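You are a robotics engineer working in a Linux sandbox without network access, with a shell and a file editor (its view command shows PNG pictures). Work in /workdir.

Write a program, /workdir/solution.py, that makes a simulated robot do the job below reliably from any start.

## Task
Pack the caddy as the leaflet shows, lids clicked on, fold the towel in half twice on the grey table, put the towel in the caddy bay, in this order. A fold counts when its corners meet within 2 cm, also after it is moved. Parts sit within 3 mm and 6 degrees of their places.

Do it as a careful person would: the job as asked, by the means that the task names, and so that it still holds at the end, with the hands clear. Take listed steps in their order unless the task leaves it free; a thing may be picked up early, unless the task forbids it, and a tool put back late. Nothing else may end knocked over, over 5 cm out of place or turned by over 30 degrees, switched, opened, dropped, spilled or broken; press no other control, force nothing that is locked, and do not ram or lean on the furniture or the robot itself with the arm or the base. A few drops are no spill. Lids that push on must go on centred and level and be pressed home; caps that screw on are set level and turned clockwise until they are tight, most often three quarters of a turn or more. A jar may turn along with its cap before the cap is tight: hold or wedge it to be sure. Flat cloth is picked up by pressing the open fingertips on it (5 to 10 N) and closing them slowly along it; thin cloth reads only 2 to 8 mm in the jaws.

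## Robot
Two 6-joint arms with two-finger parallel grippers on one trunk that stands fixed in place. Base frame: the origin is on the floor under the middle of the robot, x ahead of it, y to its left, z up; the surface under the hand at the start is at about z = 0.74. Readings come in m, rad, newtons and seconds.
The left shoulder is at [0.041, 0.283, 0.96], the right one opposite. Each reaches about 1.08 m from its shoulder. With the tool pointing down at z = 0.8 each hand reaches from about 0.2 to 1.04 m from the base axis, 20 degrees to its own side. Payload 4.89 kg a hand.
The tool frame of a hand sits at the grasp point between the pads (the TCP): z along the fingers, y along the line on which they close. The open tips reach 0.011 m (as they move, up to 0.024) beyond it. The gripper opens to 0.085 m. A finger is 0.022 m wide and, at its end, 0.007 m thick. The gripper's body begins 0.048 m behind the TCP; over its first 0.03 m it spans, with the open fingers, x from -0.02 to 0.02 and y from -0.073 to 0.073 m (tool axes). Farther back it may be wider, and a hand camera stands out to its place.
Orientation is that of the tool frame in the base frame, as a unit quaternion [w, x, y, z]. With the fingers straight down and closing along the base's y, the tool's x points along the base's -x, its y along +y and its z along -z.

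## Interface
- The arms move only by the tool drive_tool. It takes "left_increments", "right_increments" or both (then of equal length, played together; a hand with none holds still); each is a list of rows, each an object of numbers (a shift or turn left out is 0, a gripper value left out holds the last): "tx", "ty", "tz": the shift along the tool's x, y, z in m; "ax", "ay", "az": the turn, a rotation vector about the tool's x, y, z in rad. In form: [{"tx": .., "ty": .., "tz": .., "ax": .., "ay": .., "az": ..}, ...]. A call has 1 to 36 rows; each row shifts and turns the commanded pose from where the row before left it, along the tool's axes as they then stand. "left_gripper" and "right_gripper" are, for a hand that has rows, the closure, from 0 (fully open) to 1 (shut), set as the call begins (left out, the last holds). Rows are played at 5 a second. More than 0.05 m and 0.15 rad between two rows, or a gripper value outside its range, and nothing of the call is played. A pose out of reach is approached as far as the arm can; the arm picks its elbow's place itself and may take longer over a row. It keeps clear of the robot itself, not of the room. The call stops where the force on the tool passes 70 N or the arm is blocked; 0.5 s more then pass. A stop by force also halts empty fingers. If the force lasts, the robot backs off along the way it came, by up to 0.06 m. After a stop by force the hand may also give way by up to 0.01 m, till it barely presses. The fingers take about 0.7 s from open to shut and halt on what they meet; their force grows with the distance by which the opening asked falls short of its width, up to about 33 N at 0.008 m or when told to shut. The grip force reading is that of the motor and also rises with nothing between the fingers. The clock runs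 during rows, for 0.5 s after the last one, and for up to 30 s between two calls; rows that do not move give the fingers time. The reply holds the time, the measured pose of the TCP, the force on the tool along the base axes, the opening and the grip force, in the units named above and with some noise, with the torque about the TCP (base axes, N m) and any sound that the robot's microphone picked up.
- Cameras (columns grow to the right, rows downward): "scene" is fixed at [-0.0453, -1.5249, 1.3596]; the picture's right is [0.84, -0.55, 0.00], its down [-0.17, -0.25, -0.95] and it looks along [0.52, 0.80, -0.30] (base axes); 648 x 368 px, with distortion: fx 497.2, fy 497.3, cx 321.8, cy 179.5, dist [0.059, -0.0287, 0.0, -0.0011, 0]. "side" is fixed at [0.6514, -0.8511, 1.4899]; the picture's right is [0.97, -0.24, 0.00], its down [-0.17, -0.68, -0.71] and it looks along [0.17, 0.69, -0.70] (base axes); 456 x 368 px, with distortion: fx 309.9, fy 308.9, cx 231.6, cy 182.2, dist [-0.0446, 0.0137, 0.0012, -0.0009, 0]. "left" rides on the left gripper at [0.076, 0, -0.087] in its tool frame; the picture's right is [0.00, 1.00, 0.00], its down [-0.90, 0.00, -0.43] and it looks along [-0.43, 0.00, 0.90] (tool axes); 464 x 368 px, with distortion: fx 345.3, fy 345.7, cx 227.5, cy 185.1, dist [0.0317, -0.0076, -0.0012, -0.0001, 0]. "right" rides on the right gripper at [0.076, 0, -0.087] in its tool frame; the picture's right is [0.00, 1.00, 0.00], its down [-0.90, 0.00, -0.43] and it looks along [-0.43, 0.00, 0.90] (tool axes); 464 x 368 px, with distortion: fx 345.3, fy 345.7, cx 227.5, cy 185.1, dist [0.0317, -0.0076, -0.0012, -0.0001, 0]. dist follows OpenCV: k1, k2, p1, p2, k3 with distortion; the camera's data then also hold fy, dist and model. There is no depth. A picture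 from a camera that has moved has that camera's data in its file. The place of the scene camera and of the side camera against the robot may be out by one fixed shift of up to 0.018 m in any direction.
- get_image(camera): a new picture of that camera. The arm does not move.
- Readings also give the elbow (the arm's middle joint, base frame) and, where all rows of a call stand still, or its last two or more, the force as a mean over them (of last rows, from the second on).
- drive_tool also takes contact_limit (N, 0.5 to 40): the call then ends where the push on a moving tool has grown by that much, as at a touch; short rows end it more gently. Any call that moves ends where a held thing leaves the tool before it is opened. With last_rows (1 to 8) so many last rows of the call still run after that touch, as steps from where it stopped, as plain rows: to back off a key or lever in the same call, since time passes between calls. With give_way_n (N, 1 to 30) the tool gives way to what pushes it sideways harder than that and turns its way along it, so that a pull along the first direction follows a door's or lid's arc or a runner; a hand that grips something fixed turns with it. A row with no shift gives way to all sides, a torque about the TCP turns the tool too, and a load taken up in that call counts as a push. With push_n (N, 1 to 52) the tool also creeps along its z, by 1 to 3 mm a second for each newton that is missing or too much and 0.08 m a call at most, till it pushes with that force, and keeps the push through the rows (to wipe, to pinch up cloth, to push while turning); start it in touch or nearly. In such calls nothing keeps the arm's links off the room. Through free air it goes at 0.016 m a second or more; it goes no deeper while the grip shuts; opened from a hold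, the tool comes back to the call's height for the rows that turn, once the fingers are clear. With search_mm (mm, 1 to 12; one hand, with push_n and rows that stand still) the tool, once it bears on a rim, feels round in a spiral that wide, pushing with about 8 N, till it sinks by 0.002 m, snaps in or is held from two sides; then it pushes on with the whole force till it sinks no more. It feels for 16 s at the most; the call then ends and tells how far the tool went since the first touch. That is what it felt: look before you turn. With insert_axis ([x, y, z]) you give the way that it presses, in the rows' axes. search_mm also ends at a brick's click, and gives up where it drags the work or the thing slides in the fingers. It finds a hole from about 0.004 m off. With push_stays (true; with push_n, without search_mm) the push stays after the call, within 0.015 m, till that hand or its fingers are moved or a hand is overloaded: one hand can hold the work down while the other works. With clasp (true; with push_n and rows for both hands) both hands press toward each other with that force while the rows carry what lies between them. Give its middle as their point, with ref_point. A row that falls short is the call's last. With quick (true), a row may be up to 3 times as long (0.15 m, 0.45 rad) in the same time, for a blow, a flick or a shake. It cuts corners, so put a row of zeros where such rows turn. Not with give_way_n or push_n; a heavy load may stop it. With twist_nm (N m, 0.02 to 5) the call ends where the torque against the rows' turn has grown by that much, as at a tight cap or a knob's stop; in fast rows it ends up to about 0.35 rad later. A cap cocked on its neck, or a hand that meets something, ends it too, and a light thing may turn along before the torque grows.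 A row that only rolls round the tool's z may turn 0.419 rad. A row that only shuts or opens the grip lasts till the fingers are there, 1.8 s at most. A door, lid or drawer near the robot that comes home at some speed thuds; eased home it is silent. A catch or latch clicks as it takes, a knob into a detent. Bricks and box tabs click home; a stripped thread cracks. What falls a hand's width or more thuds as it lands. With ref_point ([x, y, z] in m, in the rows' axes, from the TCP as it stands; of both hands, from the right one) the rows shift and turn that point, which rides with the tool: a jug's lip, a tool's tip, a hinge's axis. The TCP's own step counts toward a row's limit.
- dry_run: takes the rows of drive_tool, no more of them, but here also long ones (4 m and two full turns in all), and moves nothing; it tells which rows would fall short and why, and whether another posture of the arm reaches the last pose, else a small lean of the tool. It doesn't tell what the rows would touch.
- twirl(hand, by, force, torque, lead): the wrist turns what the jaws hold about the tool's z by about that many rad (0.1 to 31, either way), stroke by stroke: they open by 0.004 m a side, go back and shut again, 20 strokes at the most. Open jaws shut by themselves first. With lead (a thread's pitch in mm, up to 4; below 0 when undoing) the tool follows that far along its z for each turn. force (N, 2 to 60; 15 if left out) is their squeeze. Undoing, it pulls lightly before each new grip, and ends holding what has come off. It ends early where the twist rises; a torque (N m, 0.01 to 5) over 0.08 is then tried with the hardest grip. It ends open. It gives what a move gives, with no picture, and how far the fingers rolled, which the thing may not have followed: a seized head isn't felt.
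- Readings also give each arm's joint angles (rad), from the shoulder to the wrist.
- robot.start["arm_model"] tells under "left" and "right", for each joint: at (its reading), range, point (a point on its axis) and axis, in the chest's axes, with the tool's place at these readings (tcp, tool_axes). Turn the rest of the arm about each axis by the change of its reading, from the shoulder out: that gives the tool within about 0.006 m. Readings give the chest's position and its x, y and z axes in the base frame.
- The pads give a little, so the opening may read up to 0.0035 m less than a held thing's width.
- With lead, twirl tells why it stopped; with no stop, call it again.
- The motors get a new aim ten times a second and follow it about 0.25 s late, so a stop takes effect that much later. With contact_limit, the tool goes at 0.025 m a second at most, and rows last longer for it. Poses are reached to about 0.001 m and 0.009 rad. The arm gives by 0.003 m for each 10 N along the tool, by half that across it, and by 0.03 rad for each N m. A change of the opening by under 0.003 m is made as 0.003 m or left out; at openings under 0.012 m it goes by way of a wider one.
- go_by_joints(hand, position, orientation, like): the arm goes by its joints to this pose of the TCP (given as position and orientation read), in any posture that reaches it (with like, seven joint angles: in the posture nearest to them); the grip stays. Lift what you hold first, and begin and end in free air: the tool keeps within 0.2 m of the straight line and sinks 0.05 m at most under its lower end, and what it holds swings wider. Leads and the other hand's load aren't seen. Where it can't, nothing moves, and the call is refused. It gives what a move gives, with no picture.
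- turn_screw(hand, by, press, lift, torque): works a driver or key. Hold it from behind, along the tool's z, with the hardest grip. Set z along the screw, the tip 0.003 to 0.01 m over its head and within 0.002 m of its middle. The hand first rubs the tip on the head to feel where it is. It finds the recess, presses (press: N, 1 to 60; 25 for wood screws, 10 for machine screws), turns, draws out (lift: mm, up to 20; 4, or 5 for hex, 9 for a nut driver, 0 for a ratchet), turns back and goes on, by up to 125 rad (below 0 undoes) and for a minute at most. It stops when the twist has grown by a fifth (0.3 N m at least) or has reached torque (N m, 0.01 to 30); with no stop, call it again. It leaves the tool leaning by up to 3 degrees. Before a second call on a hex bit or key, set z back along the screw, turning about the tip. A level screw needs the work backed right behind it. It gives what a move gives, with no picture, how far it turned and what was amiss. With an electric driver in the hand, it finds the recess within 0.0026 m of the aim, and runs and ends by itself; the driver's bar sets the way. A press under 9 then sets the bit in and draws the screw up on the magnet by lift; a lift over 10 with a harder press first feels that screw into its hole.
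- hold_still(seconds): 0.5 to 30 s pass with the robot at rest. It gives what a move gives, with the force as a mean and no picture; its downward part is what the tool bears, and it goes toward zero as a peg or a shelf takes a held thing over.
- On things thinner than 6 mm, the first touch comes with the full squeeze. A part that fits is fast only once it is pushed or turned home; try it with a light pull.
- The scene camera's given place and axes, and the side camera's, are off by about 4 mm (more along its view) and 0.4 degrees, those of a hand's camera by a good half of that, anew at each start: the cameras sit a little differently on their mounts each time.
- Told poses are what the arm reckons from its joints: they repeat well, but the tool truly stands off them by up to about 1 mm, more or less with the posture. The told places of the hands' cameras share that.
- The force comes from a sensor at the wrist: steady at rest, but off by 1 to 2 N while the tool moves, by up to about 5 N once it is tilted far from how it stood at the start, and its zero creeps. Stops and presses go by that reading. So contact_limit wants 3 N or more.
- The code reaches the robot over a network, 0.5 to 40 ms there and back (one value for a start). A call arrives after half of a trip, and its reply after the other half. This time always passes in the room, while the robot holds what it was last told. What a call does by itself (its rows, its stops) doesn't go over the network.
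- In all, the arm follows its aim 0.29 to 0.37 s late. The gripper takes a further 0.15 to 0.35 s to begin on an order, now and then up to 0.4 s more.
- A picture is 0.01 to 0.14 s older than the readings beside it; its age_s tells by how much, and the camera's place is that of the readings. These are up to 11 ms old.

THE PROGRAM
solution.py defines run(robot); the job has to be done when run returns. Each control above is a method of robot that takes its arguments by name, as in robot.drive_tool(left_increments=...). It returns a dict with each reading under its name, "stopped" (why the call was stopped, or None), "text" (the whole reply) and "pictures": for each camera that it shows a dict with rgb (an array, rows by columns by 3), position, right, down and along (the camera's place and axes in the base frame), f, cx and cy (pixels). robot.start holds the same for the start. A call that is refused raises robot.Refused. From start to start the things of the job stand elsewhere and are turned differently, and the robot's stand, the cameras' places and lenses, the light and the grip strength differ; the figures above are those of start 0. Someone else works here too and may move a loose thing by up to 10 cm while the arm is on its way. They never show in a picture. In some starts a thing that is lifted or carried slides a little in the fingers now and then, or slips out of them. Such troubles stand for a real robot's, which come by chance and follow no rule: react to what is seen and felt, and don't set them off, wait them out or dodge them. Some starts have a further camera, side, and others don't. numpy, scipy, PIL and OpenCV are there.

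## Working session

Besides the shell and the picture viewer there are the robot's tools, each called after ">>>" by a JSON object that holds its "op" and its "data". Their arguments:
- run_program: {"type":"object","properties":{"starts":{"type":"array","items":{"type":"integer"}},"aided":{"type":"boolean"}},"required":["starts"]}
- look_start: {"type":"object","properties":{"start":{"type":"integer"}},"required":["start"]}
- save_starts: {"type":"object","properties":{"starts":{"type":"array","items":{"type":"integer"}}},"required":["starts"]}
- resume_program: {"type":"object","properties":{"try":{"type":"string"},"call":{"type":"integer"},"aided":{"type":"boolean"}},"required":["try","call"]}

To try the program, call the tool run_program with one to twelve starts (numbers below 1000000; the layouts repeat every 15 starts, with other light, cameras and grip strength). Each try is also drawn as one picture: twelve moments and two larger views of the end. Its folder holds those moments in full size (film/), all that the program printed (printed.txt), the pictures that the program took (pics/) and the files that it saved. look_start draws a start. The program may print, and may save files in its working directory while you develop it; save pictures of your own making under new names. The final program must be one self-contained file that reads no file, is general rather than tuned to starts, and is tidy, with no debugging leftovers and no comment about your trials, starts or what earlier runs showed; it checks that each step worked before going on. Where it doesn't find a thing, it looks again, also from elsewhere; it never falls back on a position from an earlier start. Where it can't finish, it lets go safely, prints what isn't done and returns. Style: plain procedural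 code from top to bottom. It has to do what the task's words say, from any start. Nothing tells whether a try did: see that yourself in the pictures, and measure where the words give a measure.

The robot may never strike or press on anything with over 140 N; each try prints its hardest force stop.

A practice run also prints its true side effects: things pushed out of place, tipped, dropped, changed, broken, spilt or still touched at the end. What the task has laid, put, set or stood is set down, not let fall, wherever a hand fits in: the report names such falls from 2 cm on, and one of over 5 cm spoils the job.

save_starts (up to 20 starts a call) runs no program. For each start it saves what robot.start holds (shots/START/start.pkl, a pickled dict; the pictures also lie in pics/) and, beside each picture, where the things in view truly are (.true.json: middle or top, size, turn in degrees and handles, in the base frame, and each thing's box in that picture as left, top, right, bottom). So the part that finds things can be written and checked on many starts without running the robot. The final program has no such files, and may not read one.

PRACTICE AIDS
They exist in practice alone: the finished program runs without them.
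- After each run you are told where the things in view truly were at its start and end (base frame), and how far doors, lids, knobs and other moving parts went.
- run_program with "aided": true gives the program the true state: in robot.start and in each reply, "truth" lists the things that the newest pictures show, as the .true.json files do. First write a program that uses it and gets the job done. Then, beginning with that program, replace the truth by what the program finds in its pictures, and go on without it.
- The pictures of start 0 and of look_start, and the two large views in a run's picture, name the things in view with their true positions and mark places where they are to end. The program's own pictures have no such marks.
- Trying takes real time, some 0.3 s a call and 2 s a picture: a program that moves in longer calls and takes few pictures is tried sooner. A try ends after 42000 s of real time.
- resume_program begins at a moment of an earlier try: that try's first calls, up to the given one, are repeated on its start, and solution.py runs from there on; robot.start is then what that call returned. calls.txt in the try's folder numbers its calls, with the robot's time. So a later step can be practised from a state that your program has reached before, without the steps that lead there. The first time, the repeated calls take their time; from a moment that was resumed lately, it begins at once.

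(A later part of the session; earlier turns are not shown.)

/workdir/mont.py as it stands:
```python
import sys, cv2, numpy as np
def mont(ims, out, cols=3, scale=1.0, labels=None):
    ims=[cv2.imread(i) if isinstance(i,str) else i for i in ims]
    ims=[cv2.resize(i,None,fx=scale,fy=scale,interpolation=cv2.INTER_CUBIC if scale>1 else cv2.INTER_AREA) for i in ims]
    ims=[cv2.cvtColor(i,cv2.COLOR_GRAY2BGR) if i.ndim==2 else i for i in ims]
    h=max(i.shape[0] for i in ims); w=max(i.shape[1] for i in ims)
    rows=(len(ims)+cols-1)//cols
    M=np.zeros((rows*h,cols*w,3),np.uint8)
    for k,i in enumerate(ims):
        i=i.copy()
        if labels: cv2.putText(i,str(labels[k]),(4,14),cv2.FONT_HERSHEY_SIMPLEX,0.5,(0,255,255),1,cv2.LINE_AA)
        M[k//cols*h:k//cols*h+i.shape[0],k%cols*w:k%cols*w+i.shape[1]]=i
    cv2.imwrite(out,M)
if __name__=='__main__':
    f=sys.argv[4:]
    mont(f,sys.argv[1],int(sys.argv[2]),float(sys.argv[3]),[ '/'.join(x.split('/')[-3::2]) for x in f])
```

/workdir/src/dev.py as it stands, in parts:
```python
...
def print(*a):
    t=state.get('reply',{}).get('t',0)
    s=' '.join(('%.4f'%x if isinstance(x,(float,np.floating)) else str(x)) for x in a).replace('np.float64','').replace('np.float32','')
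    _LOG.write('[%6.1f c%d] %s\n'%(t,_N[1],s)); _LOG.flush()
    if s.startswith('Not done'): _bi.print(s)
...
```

>>> {"op": "run_program", "data": {"starts": [180,181,182,183,184,185,186,187,188,189,190,191]}}

```text
start 180: the program ran to its end; ended at 814 s after 430 calls; force stops 0; side effects: none; picture: runs/050_start180/film.png
truly, at the start (base frame, m): training caddy middle [0.761, -0.401, 0.77], turned -96.0 degrees; caddy divider middle [0.965, -0.324, 0.782], turned -90.0 degrees; caddy divider middle [0.965, -0.36, 0.782], turned -90.0 degrees; caddy divider middle [0.965, -0.396, 0.782], turned -90.0 degrees; black stopwatch middle [0.979, -0.492, 0.75], turned 51.0 degrees; sports bottle middle [0.974, -0.049, 0.81], turned -85.0 degrees; sports bottle middle [0.888, 0.075, 0.81], turned -27.0 degrees; sports bottle middle [0.688, -0.097, 0.81], turned 63.0 degrees; sports bottle middle [0.865, -0.153, 0.81], turned 165.0 degrees; bottle lid middle [0.695, 0.067, 0.757], turned -177.0 degrees; bottle lid middle [0.953, -0.163, 0.757], turned 137.0 degrees; bottle lid middle [0.793, 0.036, 0.757], turned -35.0 degrees; bottle lid middle [0.786, -0.068, 0.757], turned 29.0 degrees; towel middle [0.829, 0.267, 0.755], its own corners [[0.89, 0.35, 0.743], [0.908, 0.199, 0.743], [0.805, 0.198, 0.796], [0.672, 0.371, 0.743]], 42% lying open; grey table top [0.945, -0.125, 0.74], turned -90.0 degrees; caddy bay top [0.73, -0.37, 0.744], turned -96.0 degrees
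truly, at the end (base frame, m): training caddy middle [0.759, -0.401, 0.77], turned -96.0 degrees; caddy divider middle [0.863, -0.317, 0.782], turned -96.0 degrees; caddy divider middle [0.856, -0.384, 0.782], turned -96.0 degrees; caddy divider middle [0.849, -0.451, 0.782], turned -96.0 degrees; black stopwatch middle [0.687, -0.53, 0.754], turned -96.0 degrees; sports bottle middle [0.867, -0.283, 0.814], turned -105.0 degrees; sports bottle middle [0.859, -0.351, 0.814], turned -57.0 degrees; sports bottle middle [0.852, -0.418, 0.814], turned 41.0 degrees; sports bottle middle [0.846, -0.485, 0.814], turned 150.0 degrees; bottle lid middle [0.867, -0.283, 0.889], turned 149.0 degrees; bottle lid middle [0.859, -0.351, 0.889], turned 122.0 degrees; bottle lid middle [0.852, -0.418, 0.889], turned -64.0 degrees; bottle lid middle [0.846, -0.485, 0.889], turned 6.0 degrees; towel middle [0.74, -0.369, 0.757], its own corners [[0.778, -0.486, 0.758], [0.776, -0.48, 0.752], [0.78, -0.476, 0.747], [0.777, -0.486, 0.767]], 26% lying open; grey table top [0.945, -0.125, 0.74], turned -90.0 degrees; caddy bay top [0.728, -0.37, 0.744], turned -96.0 degrees

start 181: the program ran to its end; ended at 818 s after 432 calls; force stops 0; side effects: none; picture: runs/050_start181/film.png
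truly, at the start (base frame, m): training caddy middle [0.761, -0.446, 0.77], turned -94.0 degrees; caddy divider middle [0.965, -0.374, 0.782], turned -90.0 degrees; caddy divider middle [0.965, -0.41, 0.782], turned -90.0 degrees; caddy divider middle [0.965, -0.446, 0.782], turned -90.0 degrees; black stopwatch middle [0.991, -0.564, 0.75], turned 61.0 degrees; sports bottle middle [1.068, 0.045, 0.81], turned -91.0 degrees; sports bottle middle [1.016, -0.297, 0.81], turned 11.0 degrees; sports bottle middle [0.755, 0.022, 0.81], turned 39.0 degrees; sports bottle middle [0.969, -0.03, 0.81], turned -19.0 degrees; bottle lid middle [0.688, -0.177, 0.757], turned 40.0 degrees; bottle lid middle [0.868, -0.135, 0.757], turned -15.0 degrees; bottle lid middle [0.775, -0.079, 0.757], turned 149.0 degrees; bottle lid middle [0.83, -0.22, 0.757], turned -128.0 degrees; towel middle [0.798, 0.245, 0.756], its own corners [[0.873, 0.335, 0.746], [0.881, 0.179, 0.743], [0.746, 0.131, 0.762], [0.642, 0.351, 0.743]], 42% lying open; grey table top [0.945, -0.175, 0.74], turned -90.0 degrees; caddy bay top [0.73, -0.416, 0.744], turned -94.0 degrees
truly, at the end (base frame, m): training caddy middle [0.76, -0.445, 0.77], turned -95.0 degrees; caddy divider middle [0.863, -0.357, 0.782], turned -95.0 degrees; caddy divider middle [0.856, -0.425, 0.782], turned -95.0 degrees; caddy divider middle [0.851, -0.493, 0.782], turned -95.0 degrees; black stopwatch middle [0.691, -0.574, 0.754], turned -95.0 degrees; sports bottle middle [0.864, -0.325, 0.814], turned -114.0 degrees; sports bottle middle [0.859, -0.391, 0.814], turned 8.0 degrees; sports bottle middle [0.853, -0.46, 0.814], turned 11.0 degrees; sports bottle middle [0.848, -0.527, 0.814], turned -40.0 degrees; bottle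 lid middle [0.864, -0.325, 0.889], turned 22.0 degrees; bottle lid middle [0.859, -0.391, 0.889], turned -31.0 degrees; bottle lid middle [0.853, -0.46, 0.889], turned 129.0 degrees; bottle lid middle [0.848, -0.527, 0.889], turned -92.0 degrees; towel middle [0.737, -0.415, 0.758], its own corners [[0.775, -0.532, 0.757], [0.77, -0.522, 0.752], [0.772, -0.524, 0.747], [0.778, -0.529, 0.767]], 26% lying open; grey table top [0.945, -0.175, 0.74], turned -90.0 degrees; caddy bay top [0.728, -0.414, 0.744], turned -95.0 degrees

start 182: the program ran to its end; ended at 869 s after 460 calls; force stops 0; side effects: none; picture: runs/050_start182/film.png
truly, at the start (base frame, m): training caddy middle [0.769, -0.433, 0.77], turned -94.0 degrees; caddy divider middle [0.965, -0.324, 0.782], turned -90.0 degrees; caddy divider middle [0.965, -0.36, 0.782], turned -90.0 degrees; caddy divider middle [0.965, -0.396, 0.782], turned -90.0 degrees; black stopwatch middle [0.969, -0.593, 0.75], turned -96.0 degrees; sports bottle middle [0.823, 0.06, 0.81], turned 23.0 degrees; sports bottle middle [0.989, -0.078, 0.81], turned 22.0 degrees; sports bottle middle [0.656, -0.039, 0.81], turned -32.0 degrees; sports bottle middle [1.054, 0.056, 0.81], turned 107.0 degrees; bottle lid middle [0.668, 0.046, 0.757], turned 158.0 degrees; bottle lid middle [0.77, -0.057, 0.757], turned -74.0 degrees; bottle lid middle [0.918, -0.17, 0.757], turned -143.0 degrees; bottle lid middle [0.69, -0.134, 0.757], turned -141.0 degrees; towel middle [0.854, 0.268, 0.756], its own corners [[0.921, 0.364, 0.743], [0.934, 0.206, 0.743], [0.834, 0.229, 0.787], [0.688, 0.36, 0.743]], 41% lying open; grey table top [0.945, -0.125, 0.74], turned -90.0 degrees; caddy bay top [0.737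, -0.403, 0.744], turned -94.0 degrees
truly, at the end (base frame, m): training caddy middle [0.767, -0.433, 0.77], turned -94.0 degrees; caddy divider middle [0.869, -0.345, 0.782], turned -94.0 degrees; caddy divider middle [0.864, -0.413, 0.782], turned -94.0 degrees; caddy divider middle [0.859, -0.481, 0.782], turned -94.0 degrees; black stopwatch middle [0.698, -0.565, 0.754], turned -94.0 degrees; sports bottle middle [0.871, -0.312, 0.814], turned -5.0 degrees; sports bottle middle [0.866, -0.378, 0.814], turned 4.0 degrees; sports bottle middle [0.863, -0.446, 0.814], turned -57.0 degrees; sports bottle middle [0.856, -0.516, 0.814], turned 81.0 degrees; bottle lid middle [0.871, -0.312, 0.889], turned 126.0 degrees; bottle lid middle [0.866, -0.378, 0.889], turned -96.0 degrees; bottle lid middle [0.863, -0.446, 0.889], turned -156.0 degrees; bottle lid middle [0.856, -0.516, 0.889], turned -158.0 degrees; towel middle [0.747, -0.401, 0.758], its own corners [[0.776, -0.52, 0.758], [0.775, -0.513, 0.752], [0.782, -0.511, 0.747], [0.779, -0.517, 0.766]], 25% lying open; grey table top [0.945, -0.125, 0.74], turned -90.0 degrees; caddy bay top [0.736, -0.403, 0.744], turned -94.0 degrees

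start 183: the program ran to its end; ended at 1030 s after 554 calls; force stops 0; side effects: none; picture: runs/050_start183/film.png
truly, at the start (base frame, m): training caddy middle [0.77, -0.474, 0.77], turned -87.0 degrees; caddy divider middle [0.965, -0.374, 0.782], turned -90.0 degrees; caddy divider middle [0.965, -0.41, 0.782], turned -90.0 degrees; caddy divider middle [0.965, -0.446, 0.782], turned -90.0 degrees; black stopwatch middle [0.973, -0.537, 0.75], turned 8.0 degrees; sports bottle middle [0.858, -0.23, 0.81], turned 112.0 degrees; sports bottle middle [1.034, 0.133, 0.81], turned 106.0 degrees; sports bottle middle [0.951, -0.067, 0.81], turned -102.0 degrees; sports bottle middle [0.956, -0.201, 0.81], turned -54.0 degrees; bottle lid middle [0.831, -0.035, 0.757], turned -54.0 degrees; bottle lid middle [0.725, -0.146, 0.757], turned -106.0 degrees; bottle lid middle [0.737, -0.227, 0.757], turned -169.0 degrees; bottle lid middle [0.691, -0.051, 0.757], turned -165.0 degrees; towel middle [0.816, 0.233, 0.756], its own corners [[0.888, 0.33, 0.744], [0.895, 0.172, 0.743], [0.808, 0.181, 0.785], [0.65, 0.316, 0.743]], 40% lying open; caddy bay top [0.735, -0.448, 0.744], turned -87.0 degrees
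truly, at the end (base frame, m): training caddy middle [0.768, -0.474, 0.77], turned -87.0 degrees; caddy divider middle [0.857, -0.374, 0.782], turned -87.0 degrees; caddy divider middle [0.861, -0.442, 0.782], turned -87.0 degrees; caddy divider middle [0.864, -0.51, 0.782], turned -87.0 degrees; black stopwatch middle [0.716, -0.612, 0.754], turned -87.0 degrees; sports bottle middle [0.858, -0.341, 0.814], turned 110.0 degrees; sports bottle middle [0.859, -0.409, 0.814], turned 77.0 degrees; sports bottle middle [0.862, -0.477, 0.814], turned -108.0 degrees; sports bottle middle [0.866, -0.545, 0.814], turned -56.0 degrees; bottle lid middle [0.858, -0.341, 0.889], turned -69.0 degrees; bottle lid middle [0.859, -0.409, 0.889], turned -145.0 degrees; bottle lid middle [0.862, -0.477, 0.889], turned -171.0 degrees; bottle lid middle [0.866, -0.545, 0.889], turned 168.0 degrees; towel middle [0.743, -0.447, 0.758], its own corners [[0.798, -0.557, 0.759], [0.794, -0.547, 0.753], [0.798, -0.548, 0.747], [0.8, -0.555, 0.768]], 26% lying open; grey table top [0.945, -0.175, 0.74], turned -90.0 degrees; caddy bay top [0.732, -0.448, 0.744], turned -87.0 degrees
Trying again: the yellow bottle slipped out of the fingers
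Trying again: the yellow bottle slipped out of the fingers

start 184: the program ran to its end; ended at 780 s after 421 calls; force stops 0; side effects: none; picture: runs/050_start184/film.png
truly, at the start (base frame, m): training caddy middle [0.77, -0.477, 0.77], turned -90.0 degrees; caddy divider middle [0.965, -0.424, 0.782], turned -90.0 degrees; caddy divider middle [0.965, -0.46, 0.782], turned -90.0 degrees; caddy divider middle [0.965, -0.496, 0.782], turned -90.0 degrees; black stopwatch middle [0.901, -0.753, 0.75], turned -17.0 degrees; sports bottle middle [0.914, -0.261, 0.81], turned -102.0 degrees; sports bottle middle [0.927, 0.035, 0.81], turned -37.0 degrees; sports bottle middle [1.006, -0.257, 0.81], turned 91.0 degrees; sports bottle middle [0.946, -0.064, 0.81], turned 97.0 degrees; bottle lid middle [0.69, -0.228, 0.757], turned 74.0 degrees; bottle lid middle [0.664, -0.039, 0.757], turned -147.0 degrees; bottle lid middle [0.849, -0.073, 0.757], turned -64.0 degrees; bottle lid middle [0.798, -0.2, 0.757], turned 117.0 degrees; towel middle [0.789, 0.164, 0.756], its own corners [[0.856, 0.259, 0.744], [0.876, 0.1, 0.743], [0.751, 0.115, 0.81], [0.619, 0.256, 0.743]], 42% lying open; grey table top [0.945, -0.225, 0.74], turned -90.0 degrees; caddy bay top [0.736, -0.449, 0.744], turned -90.0 degrees
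truly, at the end (base frame, m): training caddy middle [0.77, -0.475, 0.77], turned -90.0 degrees; caddy divider middle [0.864, -0.379, 0.782], turned -90.0 degrees; caddy divider middle [0.865, -0.447, 0.782], turned -90.0 degrees; caddy divider middle [0.864, -0.515, 0.782], turned -91.0 degrees; black stopwatch middle [0.711, -0.611, 0.754], turned -90.0 degrees; sports bottle middle [0.863, -0.344, 0.814], turned -107.0 degrees; sports bottle middle [0.866, -0.413, 0.814], turned -57.0 degrees; sports bottle middle [0.863, -0.481, 0.814], turned 84.0 degrees; sports bottle middle [0.865, -0.55, 0.814], turned 82.0 degrees; bottle lid middle [0.863, -0.344, 0.889], turned 73.0 degrees; bottle lid middle [0.866, -0.413, 0.889], turned -169.0 degrees; bottle lid middle [0.863, -0.481, 0.889], turned -79.0 degrees; bottle lid middle [0.865, -0.55, 0.889], turned 111.0 degrees; towel middle [0.745, -0.447, 0.757], its own corners [[0.791, -0.561, 0.759], [0.793, -0.556, 0.753], [0.798, -0.551, 0.747], [0.789, -0.556, 0.768]], 25% lying open; caddy bay top [0.736, -0.447, 0.744], turned -90.0 degrees; caddy leaflet middle [1.174, -0.447, 0.873], turned -92.0 degrees

start 185: the program ran to its end; ended at 844 s after 461 calls; force stops 0; side effects: none; picture: runs/050_start185/film.png
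truly, at the start (base frame, m): training caddy middle [0.775, -0.337, 0.77], turned -90.0 degrees; caddy divider middle [0.965, -0.274, 0.782], turned -90.0 degrees; caddy divider middle [0.965, -0.31, 0.782], turned -90.0 degrees; caddy divider middle [0.965, -0.346, 0.782], turned -90.0 degrees; black stopwatch middle [0.81, -0.577, 0.75], turned 104.0 degrees; sports bottle middle [0.992, -0.092, 0.81], turned -69.0 degrees; sports bottle middle [0.966, 0.039, 0.81], turned -141.0 degrees; sports bottle middle [0.867, -0.088, 0.81], turned 94.0 degrees; sports bottle middle [0.706, -0.121, 0.81], turned 110.0 degrees; bottle lid middle [0.917, 0.169, 0.757], turned -11.0 degrees; bottle lid middle [0.67, 0.022, 0.757], turned 123.0 degrees; bottle lid middle [0.837, 0.048, 0.757], turned -20.0 degrees; bottle lid middle [0.78, -0.032, 0.757], turned 0.0 degrees; towel middle [0.795, 0.348, 0.756], its own corners [[0.863, 0.45, 0.744], [0.871, 0.288, 0.743], [0.744, 0.202, 0.743], [0.621, 0.431, 0.743]], 44% lying open; grey table top [0.945, -0.075, 0.74], turned -90.0 degrees; caddy bay top [0.741, -0.31, 0.744], turned -90.0 degrees
truly, at the end (base frame, m): training caddy middle [0.775, -0.339, 0.77], turned -90.0 degrees; caddy divider middle [0.87, -0.243, 0.782], turned -90.0 degrees; caddy divider middle [0.869, -0.312, 0.782], turned -90.0 degrees; caddy divider middle [0.869, -0.38, 0.782], turned -90.0 degrees; black stopwatch middle [0.716, -0.476, 0.754], turned -90.0 degrees; sports bottle middle [0.869, -0.209, 0.814], turned -81.0 degrees; sports bottle middle [0.87, -0.277, 0.814], turned -160.0 degrees; sports bottle middle [0.869, -0.346, 0.814], turned 81.0 degrees; sports bottle middle [0.869, -0.415, 0.814], turned 96.0 degrees; bottle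 lid middle [0.869, -0.209, 0.889], turned -42.0 degrees; bottle lid middle [0.87, -0.277, 0.889], turned 98.0 degrees; bottle lid middle [0.869, -0.346, 0.889], turned -42.0 degrees; bottle lid middle [0.869, -0.415, 0.889], turned -19.0 degrees; towel middle [0.75, -0.307, 0.758], its own corners [[0.796, -0.416, 0.764], [0.797, -0.413, 0.749], [0.789, -0.418, 0.752], [0.806, -0.417, 0.758]], 26% lying open; grey table top [0.945, -0.075, 0.74], turned -90.0 degrees; caddy bay top [0.741, -0.311, 0.744], turned -90.0 degrees

start 186: the program ran to its end; ended at 1051 s after 556 calls; force stops 0; side effects: none; picture: runs/050_start186/film.png
truly, at the start (base frame, m): training caddy middle [0.772, -0.347, 0.77], turned -94.0 degrees; caddy divider middle [0.965, -0.274, 0.782], turned -90.0 degrees; caddy divider middle [0.965, -0.31, 0.782], turned -90.0 degrees; caddy divider middle [0.965, -0.346, 0.782], turned -90.0 degrees; black stopwatch middle [0.953, -0.589, 0.75], turned -2.0 degrees; sports bottle middle [1.012, 0.07, 0.81], turned -44.0 degrees; sports bottle middle [0.914, -0.092, 0.81], turned 47.0 degrees; sports bottle middle [0.979, -0.201, 0.81], turned 172.0 degrees; sports bottle middle [0.688, 0.011, 0.81], turned 40.0 degrees; bottle lid middle [0.724, 0.115, 0.757], turned -177.0 degrees; bottle lid middle [0.793, -0.117, 0.757], turned -37.0 degrees; bottle lid middle [0.775, -0.014, 0.757], turned 73.0 degrees; bottle lid middle [0.676, -0.087, 0.757], turned -128.0 degrees; towel middle [0.806, 0.33, 0.756], its own corners [[0.876, 0.425, 0.743], [0.89, 0.268, 0.742], [0.762, 0.206, 0.76], [0.638, 0.425, 0.743]], 43% lying open; grey table top [0.945, -0.075, 0.74], turned -90.0 degrees; caddy bay top [0.74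, -0.318, 0.744], turned -94.0 degrees
truly, at the end (base frame, m): training caddy middle [0.771, -0.347, 0.77], turned -94.0 degrees; caddy divider middle [0.872, -0.258, 0.782], turned -94.0 degrees; caddy divider middle [0.868, -0.326, 0.782], turned -94.0 degrees; caddy divider middle [0.863, -0.393, 0.782], turned -94.0 degrees; black stopwatch middle [0.703, -0.477, 0.754], turned -94.0 degrees; sports bottle middle [0.874, -0.224, 0.814], turned -75.0 degrees; sports bottle middle [0.869, -0.293, 0.814], turned 31.0 degrees; sports bottle middle [0.864, -0.359, 0.814], turned 163.0 degrees; sports bottle middle [0.861, -0.426, 0.814], turned 12.0 degrees; bottle lid middle [0.874, -0.224, 0.889], turned 149.0 degrees; bottle lid middle [0.869, -0.293, 0.889], turned -69.0 degrees; bottle lid middle [0.864, -0.359, 0.889], turned 49.0 degrees; bottle lid middle [0.861, -0.427, 0.889], turned -149.0 degrees; towel middle [0.745, -0.317, 0.758], its own corners [[0.783, -0.42, 0.753], [0.777, -0.424, 0.755], [0.786, -0.432, 0.757], [0.778, -0.435, 0.751]], 26% lying open; grey table top [0.945, -0.075, 0.74], turned -90.0 degrees; caddy bay top [0.739, -0.317, 0.744], turned -94.0 degrees
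Trying again: the towel doesn't lie open

start 187: the program ran to its end; ended at 837 s after 477 calls; force stops 0; side effects: none; picture: runs/050_start187/film.png
truly, at the start (base frame, m): training caddy middle [0.775, -0.388, 0.77], turned -90.0 degrees; caddy divider middle [0.965, -0.324, 0.782], turned -90.0 degrees; caddy divider middle [0.965, -0.36, 0.782], turned -90.0 degrees; caddy divider middle [0.965, -0.396, 0.782], turned -90.0 degrees; black stopwatch middle [0.98, -0.552, 0.75], turned 24.0 degrees; sports bottle middle [0.862, -0.067, 0.81], turned -95.0 degrees; sports bottle middle [0.851, 0.055, 0.81], turned 44.0 degrees; sports bottle middle [0.785, -0.167, 0.81], turned -14.0 degrees; sports bottle middle [1.007, -0.167, 0.81], turned -51.0 degrees; bottle lid middle [0.705, -0.159, 0.757], turned 174.0 degrees; bottle lid middle [0.972, -0.04, 0.757], turned 36.0 degrees; bottle lid middle [0.725, 0.085, 0.757], turned 111.0 degrees; bottle lid middle [0.721, -0.075, 0.757], turned -37.0 degrees; towel middle [0.804, 0.278, 0.756], its own corners [[0.889, 0.357, 0.743], [0.885, 0.195, 0.743], [0.785, 0.249, 0.786], [0.657, 0.398, 0.743]], 39% lying open; grey table top [0.945, -0.125, 0.74], turned -90.0 degrees; caddy bay top [0.741, -0.36, 0.744], turned -90.0 degrees
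truly, at the end (base frame, m): training caddy middle [0.772, -0.386, 0.77], turned -90.0 degrees; caddy divider middle [0.866, -0.29, 0.782], turned -90.0 degrees; caddy divider middle [0.866, -0.358, 0.782], turned -90.0 degrees; caddy divider middle [0.867, -0.426, 0.782], turned -90.0 degrees; black stopwatch middle [0.713, -0.522, 0.754], turned -90.0 degrees; sports bottle middle [0.865, -0.257, 0.814], turned -109.0 degrees; sports bottle middle [0.865, -0.324, 0.814], turned 21.0 degrees; sports bottle middle [0.866, -0.393, 0.814], turned -22.0 degrees; sports bottle middle [0.866, -0.46, 0.814], turned -61.0 degrees; bottle lid middle [0.865, -0.257, 0.889], turned 119.0 degrees; bottle lid middle [0.865, -0.324, 0.889], turned 17.0 degrees; bottle lid middle [0.866, -0.393, 0.889], turned 83.0 degrees; bottle lid middle [0.866, -0.46, 0.889], turned -53.0 degrees; towel middle [0.749, -0.358, 0.758], its own corners [[0.799, -0.469, 0.758], [0.793, -0.464, 0.748], [0.8, -0.459, 0.747], [0.797, -0.468, 0.767]], 26% lying open; grey table top [0.945, -0.125, 0.74], turned -90.0 degrees; caddy bay top [0.738, -0.358, 0.744], turned -90.0 degrees

start 188: the program ran to its end; ended at 905 s after 508 calls; force stops 0; side effects: none; picture: runs/050_start188/film.png
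truly, at the start (base frame, m): training caddy middle [0.758, -0.419, 0.77], turned -94.0 degrees; caddy divider middle [0.965, -0.374, 0.782], turned -90.0 degrees; caddy divider middle [0.965, -0.41, 0.782], turned -90.0 degrees; caddy divider middle [0.965, -0.446, 0.782], turned -90.0 degrees; black stopwatch middle [0.969, -0.577, 0.75], turned -159.0 degrees; sports bottle middle [1.054, -0.116, 0.81], turned 69.0 degrees; sports bottle middle [0.78, -0.168, 0.81], turned 89.0 degrees; sports bottle middle [0.988, -0.225, 0.81], turned -112.0 degrees; sports bottle middle [0.814, 0.048, 0.81], turned -127.0 degrees; bottle lid middle [1.032, -0.007, 0.757], turned 54.0 degrees; bottle lid middle [0.912, -0.074, 0.757], turned 152.0 degrees; bottle lid middle [0.712, -0.089, 0.757], turned -63.0 degrees; bottle lid middle [0.657, -0.198, 0.757], turned 25.0 degrees; towel middle [0.79, 0.216, 0.757], its own corners [[0.853, 0.314, 0.743], [0.873, 0.16, 0.742], [0.771, 0.122, 0.783], [0.618, 0.298, 0.743]], 41% lying open; grey table top [0.945, -0.175, 0.74], turned -90.0 degrees; caddy bay top [0.726, -0.39, 0.744], turned -94.0 degrees
truly, at the end (base frame, m): training caddy middle [0.758, -0.418, 0.77], turned -94.0 degrees; caddy divider middle [0.859, -0.329, 0.782], turned -94.0 degrees; caddy divider middle [0.854, -0.397, 0.782], turned -94.0 degrees; caddy divider middle [0.85, -0.465, 0.782], turned -94.0 degrees; black stopwatch middle [0.691, -0.551, 0.754], turned -94.0 degrees; sports bottle middle [0.861, -0.296, 0.814], turned 53.0 degrees; sports bottle middle [0.855, -0.363, 0.814], turned 75.0 degrees; sports bottle middle [0.853, -0.43, 0.814], turned -120.0 degrees; sports bottle middle [0.848, -0.5, 0.814], turned -154.0 degrees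; bottle lid middle [0.861, -0.296, 0.889], turned 33.0 degrees; bottle lid middle [0.855, -0.363, 0.889], turned 134.0 degrees; bottle lid middle [0.853, -0.43, 0.889], turned -83.0 degrees; bottle lid middle [0.848, -0.5, 0.889], turned -32.0 degrees; towel middle [0.736, -0.388, 0.756], its own corners [[0.771, -0.499, 0.765], [0.776, -0.495, 0.747], [0.772, -0.5, 0.751], [0.78, -0.503, 0.762]], 26% lying open; grey table top [0.945, -0.175, 0.74], turned -90.0 degrees; caddy bay top [0.726, -0.388, 0.744], turned -94.0 degrees

start 189: the program ran to its end; ended at 804 s after 440 calls; force stops 0; side effects: none; picture: runs/050_start189/film.png
truly, at the start (base frame, m): training caddy middle [0.75, -0.524, 0.77], turned -89.0 degrees; caddy divider middle [0.965, -0.424, 0.782], turned -90.0 degrees; caddy divider middle [0.965, -0.46, 0.782], turned -90.0 degrees; caddy divider middle [0.965, -0.496, 0.782], turned -90.0 degrees; black stopwatch middle [0.886, -0.768, 0.75], turned 74.0 degrees; sports bottle middle [0.857, -0.064, 0.81], turned 41.0 degrees; sports bottle middle [0.923, -0.272, 0.81], turned -129.0 degrees; sports bottle middle [0.995, -0.119, 0.81], turned -101.0 degrees; sports bottle middle [1.016, 0.011, 0.81], turned -29.0 degrees; bottle lid middle [0.723, -0.012, 0.757], turned -169.0 degrees; bottle lid middle [0.73, -0.138, 0.757], turned 172.0 degrees; bottle lid middle [0.823, -0.276, 0.757], turned -6.0 degrees; bottle lid middle [0.652, -0.223, 0.757], turned -81.0 degrees; towel middle [0.788, 0.179, 0.757], its own corners [[0.855, 0.273, 0.744], [0.87, 0.116, 0.742], [0.766, 0.089, 0.79], [0.622, 0.268, 0.743]], 41% lying open; grey table top [0.945, -0.225, 0.74], turned -90.0 degrees; caddy bay top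 [0.716, -0.497, 0.744], turned -89.0 degrees
truly, at the end (base frame, m): training caddy middle [0.749, -0.523, 0.77], turned -89.0 degrees; caddy divider middle [0.842, -0.426, 0.782], turned -89.0 degrees; caddy divider middle [0.843, -0.494, 0.782], turned -89.0 degrees; caddy divider middle [0.844, -0.562, 0.782], turned -89.0 degrees; black stopwatch middle [0.692, -0.661, 0.754], turned -89.0 degrees; sports bottle middle [0.84, -0.392, 0.814], turned 32.0 degrees; sports bottle middle [0.842, -0.461, 0.814], turned -128.0 degrees; sports bottle middle [0.844, -0.527, 0.814], turned -108.0 degrees; sports bottle middle [0.845, -0.597, 0.814], turned -45.0 degrees; bottle lid middle [0.84, -0.392, 0.889], turned 171.0 degrees; bottle lid middle [0.842, -0.461, 0.889], turned 161.0 degrees; bottle lid middle [0.844, -0.527, 0.889], turned -5.0 degrees; bottle lid middle [0.845, -0.597, 0.889], turned -85.0 degrees; towel middle [0.726, -0.495, 0.757], its own corners [[0.768, -0.612, 0.758], [0.769, -0.604, 0.752], [0.773, -0.599, 0.747], [0.772, -0.602, 0.767]], 25% lying open; grey table top [0.945, -0.225, 0.74], turned -90.0 degrees; caddy bay top [0.714, -0.496, 0.744], turned -89.0 degrees
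Trying again: the grey divider slipped out of the fingers

start 190: the program ran to its end; ended at 921 s after 486 calls; force stops 0; side effects: none; picture: runs/050_start190/film.png
truly, at the start (base frame, m): training caddy middle [0.764, -0.369, 0.77], turned -91.0 degrees; caddy divider middle [0.965, -0.274, 0.782], turned -90.0 degrees; caddy divider middle [0.965, -0.31, 0.782], turned -90.0 degrees; caddy divider middle [0.965, -0.346, 0.782], turned -90.0 degrees; black stopwatch middle [0.961, -0.438, 0.75], turned -22.0 degrees; sports bottle middle [0.864, -0.087, 0.81], turned 76.0 degrees; sports bottle middle [0.869, 0.178, 0.81], turned -94.0 degrees; sports bottle middle [1.033, 0.131, 0.81], turned 143.0 degrees; sports bottle middle [0.851, 0.008, 0.81], turned -10.0 degrees; bottle lid middle [0.733, -0.129, 0.757], turned 131.0 degrees; bottle lid middle [0.732, 0.019, 0.757], turned -66.0 degrees; bottle lid middle [0.952, -0.117, 0.757], turned -127.0 degrees; bottle lid middle [0.967, 0.042, 0.757], turned -169.0 degrees; towel middle [0.797, 0.349, 0.756], its own corners [[0.842, 0.454, 0.743], [0.896, 0.293, 0.743], [0.783, 0.316, 0.778], [0.61, 0.401, 0.743]], 42% lying open; grey table top [0.945, -0.075, 0.74], turned -90.0 degrees; caddy bay top [0.731, -0.341, 0.744], turned -91.0 degrees
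truly, at the end (base frame, m): training caddy middle [0.762, -0.37, 0.77], turned -91.0 degrees; caddy divider middle [0.859, -0.276, 0.782], turned -91.0 degrees; caddy divider middle [0.857, -0.344, 0.782], turned -91.0 degrees; caddy divider middle [0.857, -0.412, 0.782], turned -91.0 degrees; black stopwatch middle [0.701, -0.505, 0.754], turned -91.0 degrees; sports bottle middle [0.859, -0.242, 0.814], turned 61.0 degrees; sports bottle middle [0.858, -0.311, 0.814], turned -124.0 degrees; sports bottle middle [0.856, -0.378, 0.814], turned 116.0 degrees; sports bottle middle [0.856, -0.446, 0.814], turned -32.0 degrees; bottle lid middle [0.859, -0.242, 0.889], turned 117.0 degrees; bottle lid middle [0.858, -0.311, 0.889], turned -146.0 degrees; bottle lid middle [0.856, -0.378, 0.889], turned -138.0 degrees; bottle lid middle [0.856, -0.446, 0.889], turned 168.0 degrees; towel middle [0.739, -0.337, 0.757], its own corners [[0.785, -0.447, 0.759], [0.779, -0.45, 0.75], [0.785, -0.447, 0.747], [0.782, -0.445, 0.767]], 25% lying open; grey table top [0.945, -0.075, 0.74], turned -90.0 degrees; caddy bay top [0.729, -0.341, 0.744], turned -91.0 degrees
Trying again: the yellow lid slipped out of the fingers

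start 191: the program ran to its end; ended at 911 s after 496 calls; force stops 0; side effects: none; picture: runs/050_start191/film.png
truly, at the start (base frame, m): training caddy middle [0.778, -0.333, 0.77], turned -88.0 degrees; caddy divider middle [0.965, -0.224, 0.782], turned -90.0 degrees; caddy divider middle [0.965, -0.26, 0.782], turned -90.0 degrees; caddy divider middle [0.965, -0.296, 0.782], turned -90.0 degrees; black stopwatch middle [0.886, -0.586, 0.75], turned -71.0 degrees; sports bottle middle [0.977, -0.112, 0.81], turned -65.0 degrees; sports bottle middle [0.662, 0.051, 0.81], turned -147.0 degrees; sports bottle middle [0.831, 0.045, 0.81], turned -83.0 degrees; sports bottle middle [0.963, 0.119, 0.81], turned -25.0 degrees; bottle lid middle [0.842, 0.18, 0.757], turned 168.0 degrees; bottle lid middle [0.788, -0.094, 0.757], turned -141.0 degrees; bottle lid middle [0.693, 0.184, 0.757], turned -128.0 degrees; bottle lid middle [0.879, -0.054, 0.757], turned 169.0 degrees; towel middle [0.835, 0.397, 0.757], its own corners [[0.86, 0.486, 0.743], [0.942, 0.344, 0.746], [0.829, 0.284, 0.783], [0.651, 0.443, 0.743]], 40% lying open; grey table top [0.945, -0.025, 0.74], turned -90.0 degrees; caddy bay top [0.743, -0.307, 0.744], turned -88.0 degrees
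truly, at the end (base frame, m): training caddy middle [0.777, -0.333, 0.77], turned -88.0 degrees; caddy divider middle [0.868, -0.235, 0.782], turned -88.0 degrees; caddy divider middle [0.871, -0.303, 0.782], turned -88.0 degrees; caddy divider middle [0.873, -0.37, 0.782], turned -88.0 degrees; black stopwatch middle [0.724, -0.47, 0.754], turned -88.0 degrees; sports bottle middle [0.867, -0.2, 0.814], turned -74.0 degrees; sports bottle middle [0.871, -0.269, 0.814], turned -174.0 degrees; sports bottle middle [0.873, -0.336, 0.814], turned -102.0 degrees; sports bottle middle [0.875, -0.405, 0.814], turned -47.0 degrees; bottle lid middle [0.867, -0.2, 0.889], turned 137.0 degrees; bottle lid middle [0.871, -0.269, 0.889], turned -153.0 degrees; bottle lid middle [0.873, -0.336, 0.889], turned -161.0 degrees; bottle lid middle [0.875, -0.405, 0.889], turned 157.0 degrees; towel middle [0.751, -0.303, 0.757], its own corners [[0.798, -0.412, 0.764], [0.801, -0.408, 0.748], [0.796, -0.412, 0.752], [0.807, -0.412, 0.759]], 26% lying open; grey table top [0.945, -0.025, 0.74], turned -90.0 degrees; caddy bay top [0.742, -0.307, 0.744], turned -88.0 degrees
```

```bash
cd /workdir && md5sum solution.py final_050.py runs/050_start180/solution.py && cat > ev50.py <<'EOF'
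import numpy as np
D={180:([.728,-.37],[[.863,-.317],[.856,-.384],[.849,-.451]],[.687,-.53],[[.867,-.283],[.859,-.351],[.852,-.418],[.846,-.485]],[[0.778,-0.486,0.758],[0.776,-0.48,0.752],[0.78,-0.476,0.747],[0.777,-0.486,0.767]]),
181:([.728,-.414],[[.863,-.357],[.856,-.425],[.851,-.493]],[.691,-.574],[[.864,-.325],[.859,-.391],[.853,-.46],[.848,-.527]],[[0.775,-0.532,0.757],[0.77,-0.522,0.752],[0.772,-0.524,0.747],[0.778,-0.529,0.767]]),
182:([.736,-.403],[[.869,-.345],[.864,-.413],[.859,-.481]],[.698,-.565],[[.871,-.312],[.866,-.378],[.863,-.446],[.856,-.516]],[[0.776,-0.52,0.758],[0.775,-0.513,0.752],[0.782,-0.511,0.747],[0.779,-0.517,0.766]]),
183:([.732,-.448],[[.857,-.374],[.861,-.442],[.864,-.51]],[.716,-.612],[[.858,-.341],[.859,-.409],[.862,-.477],[.866,-.545]],[[0.798,-0.557,0.759],[0.794,-0.547,0.753],[0.798,-0.548,0.747],[0.8,-0.555,0.768]]),
184:([.736,-.447],[[.864,-.379],[.865,-.447],[.864,-.515]],[.711,-.611],[[.863,-.344],[.866,-.413],[.863,-.481],[.865,-.55]],[[0.791,-0.561,0.759],[0.793,-0.556,0.753],[0.798,-0.551,0.747],[0.789,-0.556,0.768]]),
185:([.741,-.311],[[.87,-.243],[.869,-.312],[.869,-.38]],[.716,-.476],[[.869,-.209],[.87,-.277],[.869,-.346],[.869,-.415]],[[0.796,-0.416,0.764],[0.797,-0.413,0.749],[0.789,-0.418,0.752],[0.806,-0.417,0.758]]),
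186:([.739,-.317],[[.872,-.258],[.868,-.326],[.863,-.393]],[.703,-.477],[[.874,-.224],[.869,-.293],[.864,-.359],[.861,-.426]],[[0.783,-0.42,0.753],[0.777,-0.424,0.755],[0.786,-0.432,0.757],[0.778,-0.435,0.751]]),
187:([.738,-.358],[[.866,-.29],[.866,-.358],[.867,-.426]],[.713,-.522],[[.865,-.257],[.865,-.324],[.866,-.393],[.866,-.46]],[[0.799,-0.469,0.758],[0.793,-0.464,0.748],[0.8,-0.459,0.747],[0.797,-0.468,0.767]]),
188:([.726,-.388],[[.859,-.329],[.854,-.397],[.85,-.465]],[.691,-.551],[[.861,-.296],[.855,-.363],[.853,-.43],[.848,-.5]],[[0.771,-0.499,0.765],[0.776,-0.495,0.747],[0.772,-0.5,0.751],[0.78,-0.503,0.762]]),
189:([.714,-.496],[[.842,-.426],[.843,-.494],[.844,-.562]],[.692,-.661],[[.84,-.392],[.842,-.461],[.844,-.527],[.845,-.597]],[[0.768,-0.612,0.758],[0.769,-0.604,0.752],[0.773,-0.599,0.747],[0.772,-0.602,0.767]]),
190:([.729,-.341],[[.859,-.276],[.857,-.344],[.857,-.412]],[.701,-.505],[[.859,-.242],[.858,-.311],[.856,-.378],[.856,-.446]],[[0.785,-0.447,0.759],[0.779,-0.45,0.75],[0.785,-0.447,0.747],[0.782,-0.445,0.767]]),
191:([.742,-.307],[[.868,-.235],[.871,-.303],[.873,-.37]],[.724,-.47],[[.867,-.2],[.871,-.269],[.873,-.336],[.875,-.405]],[[0.798,-0.412,0.764],[0.801,-0.408,0.748],[0.796,-0.412,0.752],[0.807,-0.412,0.759]])}
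for s,(bay,dv,w,b,c) in D.items():
    bay,dv,w,b,c=map(np.array,(bay,dv,w,b,c))
    v=dv[0]-dv[2]; m=dv.mean(0); r=m-bay
    a=(np.arctan2(-v[0],v[1])+np.arctan2(r[1],r[0]))/2; u=np.array([np.cos(a),np.sin(a)]); v=np.array([-u[1],u[0]])
    o=(bay+3*(m-.1286*u))/4
    be=[np.linalg.norm(b[k]-o-.1286*u-(1.5-k)*.068*v)*1000 for k in range(4)]
    de=[np.linalg.norm(dv[k]-o-.1286*u-(1-k)*.068*v)*1000 for k in range(3)]
    we=np.linalg.norm(w-(o-.0253*u-.1635*v))*1000
    d=c[:,None]-c
    print(s,'dividers %.1f'%max(de),'bottles',np.round(be,1),'watch %.1f'%we,'corners from above %.1f  3d %.1f'%(1000*np.linalg.norm(d[...,:2],axis=-1).max(),1000*np.linalg.norm(d,axis=-1).max()))
EOF
python3 ev50.py; for s in $(seq 180 191); do echo "$s: $(cat runs/050_start$s/printed.txt | tr '\n' ';')"; done
python3 - <<'EOF'
import glob,os
from mont import mont
ims=[];lab=[]
for s in range(180,192):
    fs=sorted(glob.glob(f'runs/050_start{s}/pics/*_right.png'),key=lambda f:int(os.path.basename(f).split('_')[0])); ims.append(fs[-1]); lab.append(s)
mont(ims,'v/e50.png',4,0.95,lab)
ims=[sorted(glob.glob(f'runs/050_start{s}/film/*.png'))[-1] for s in range(180,192)]
mont(ims,'v/e50s.png',3,0.9,lab)
EOF
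```

```text
2e3ed117f9e2ae8835661c9b6fe98ada  solution.py
2e3ed117f9e2ae8835661c9b6fe98ada  final_050.py
2e3ed117f9e2ae8835661c9b6fe98ada  runs/050_start180/solution.py
180 dividers 0.7 bottles [0.5 1.1 0.4 0.9] watch 1.4 corners from above 10.4  3d 22.6
181 dividers 0.7 bottles [2.1 0.5 1.2 0.5] watch 2.0 corners from above 11.2  3d 21.5
182 dividers 0.3 bottles [1.1 1.2 1.7 1.4] watch 0.7 corners from above 10.8  3d 20.1
183 dividers 0.4 bottles [2.6 1.  1.1 1.3] watch 1.3 corners from above 10.8  3d 22.2
184 dividers 0.6 bottles [1.7 1.6 1.4 1.2] watch 0.7 corners from above 12.2  3d 23.4
185 dividers 0.7 bottles [1.3 0.8 0.4 1.3] watch 2.3 corners from above 17.0  3d 18.1
186 dividers 0.5 bottles [0.4 1.5 1.4 1.4] watch 1.5 corners from above 15.8  3d 15.9
187 dividers 0.4 bottles [1.5 1.3 1.2 0.8] watch 0.1 corners from above 10.0  3d 22.1
188 dividers 0.4 bottles [0.9 1.6 1.3 1.4] watch 1.9 corners from above 9.8  3d 19.1
189 dividers 0.1 bottles [1.4 1.1 1.2 1.1] watch 1.3 corners from above 13.9  3d 20.2
190 dividers 0.7 bottles [0.6 1.2 1.  0.3] watch 0.7 corners from above 6.7  3d 20.3
191 dividers 0.6 bottles [0.7 1.6 1.3 0.9] watch 2.0 corners from above 11.0  3d 16.8
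180: 
181: 
182: 
183: Trying again: the yellow bottle slipped out of the fingers;Trying again: the yellow bottle slipped out of the fingers;
184: 
185: 
186: Trying again: the towel doesn't lie open;
187: 
188: 
189: Trying again: the grey divider slipped out of the fingers;
190: Trying again: the yellow lid slipped out of the fingers;
191: 
```

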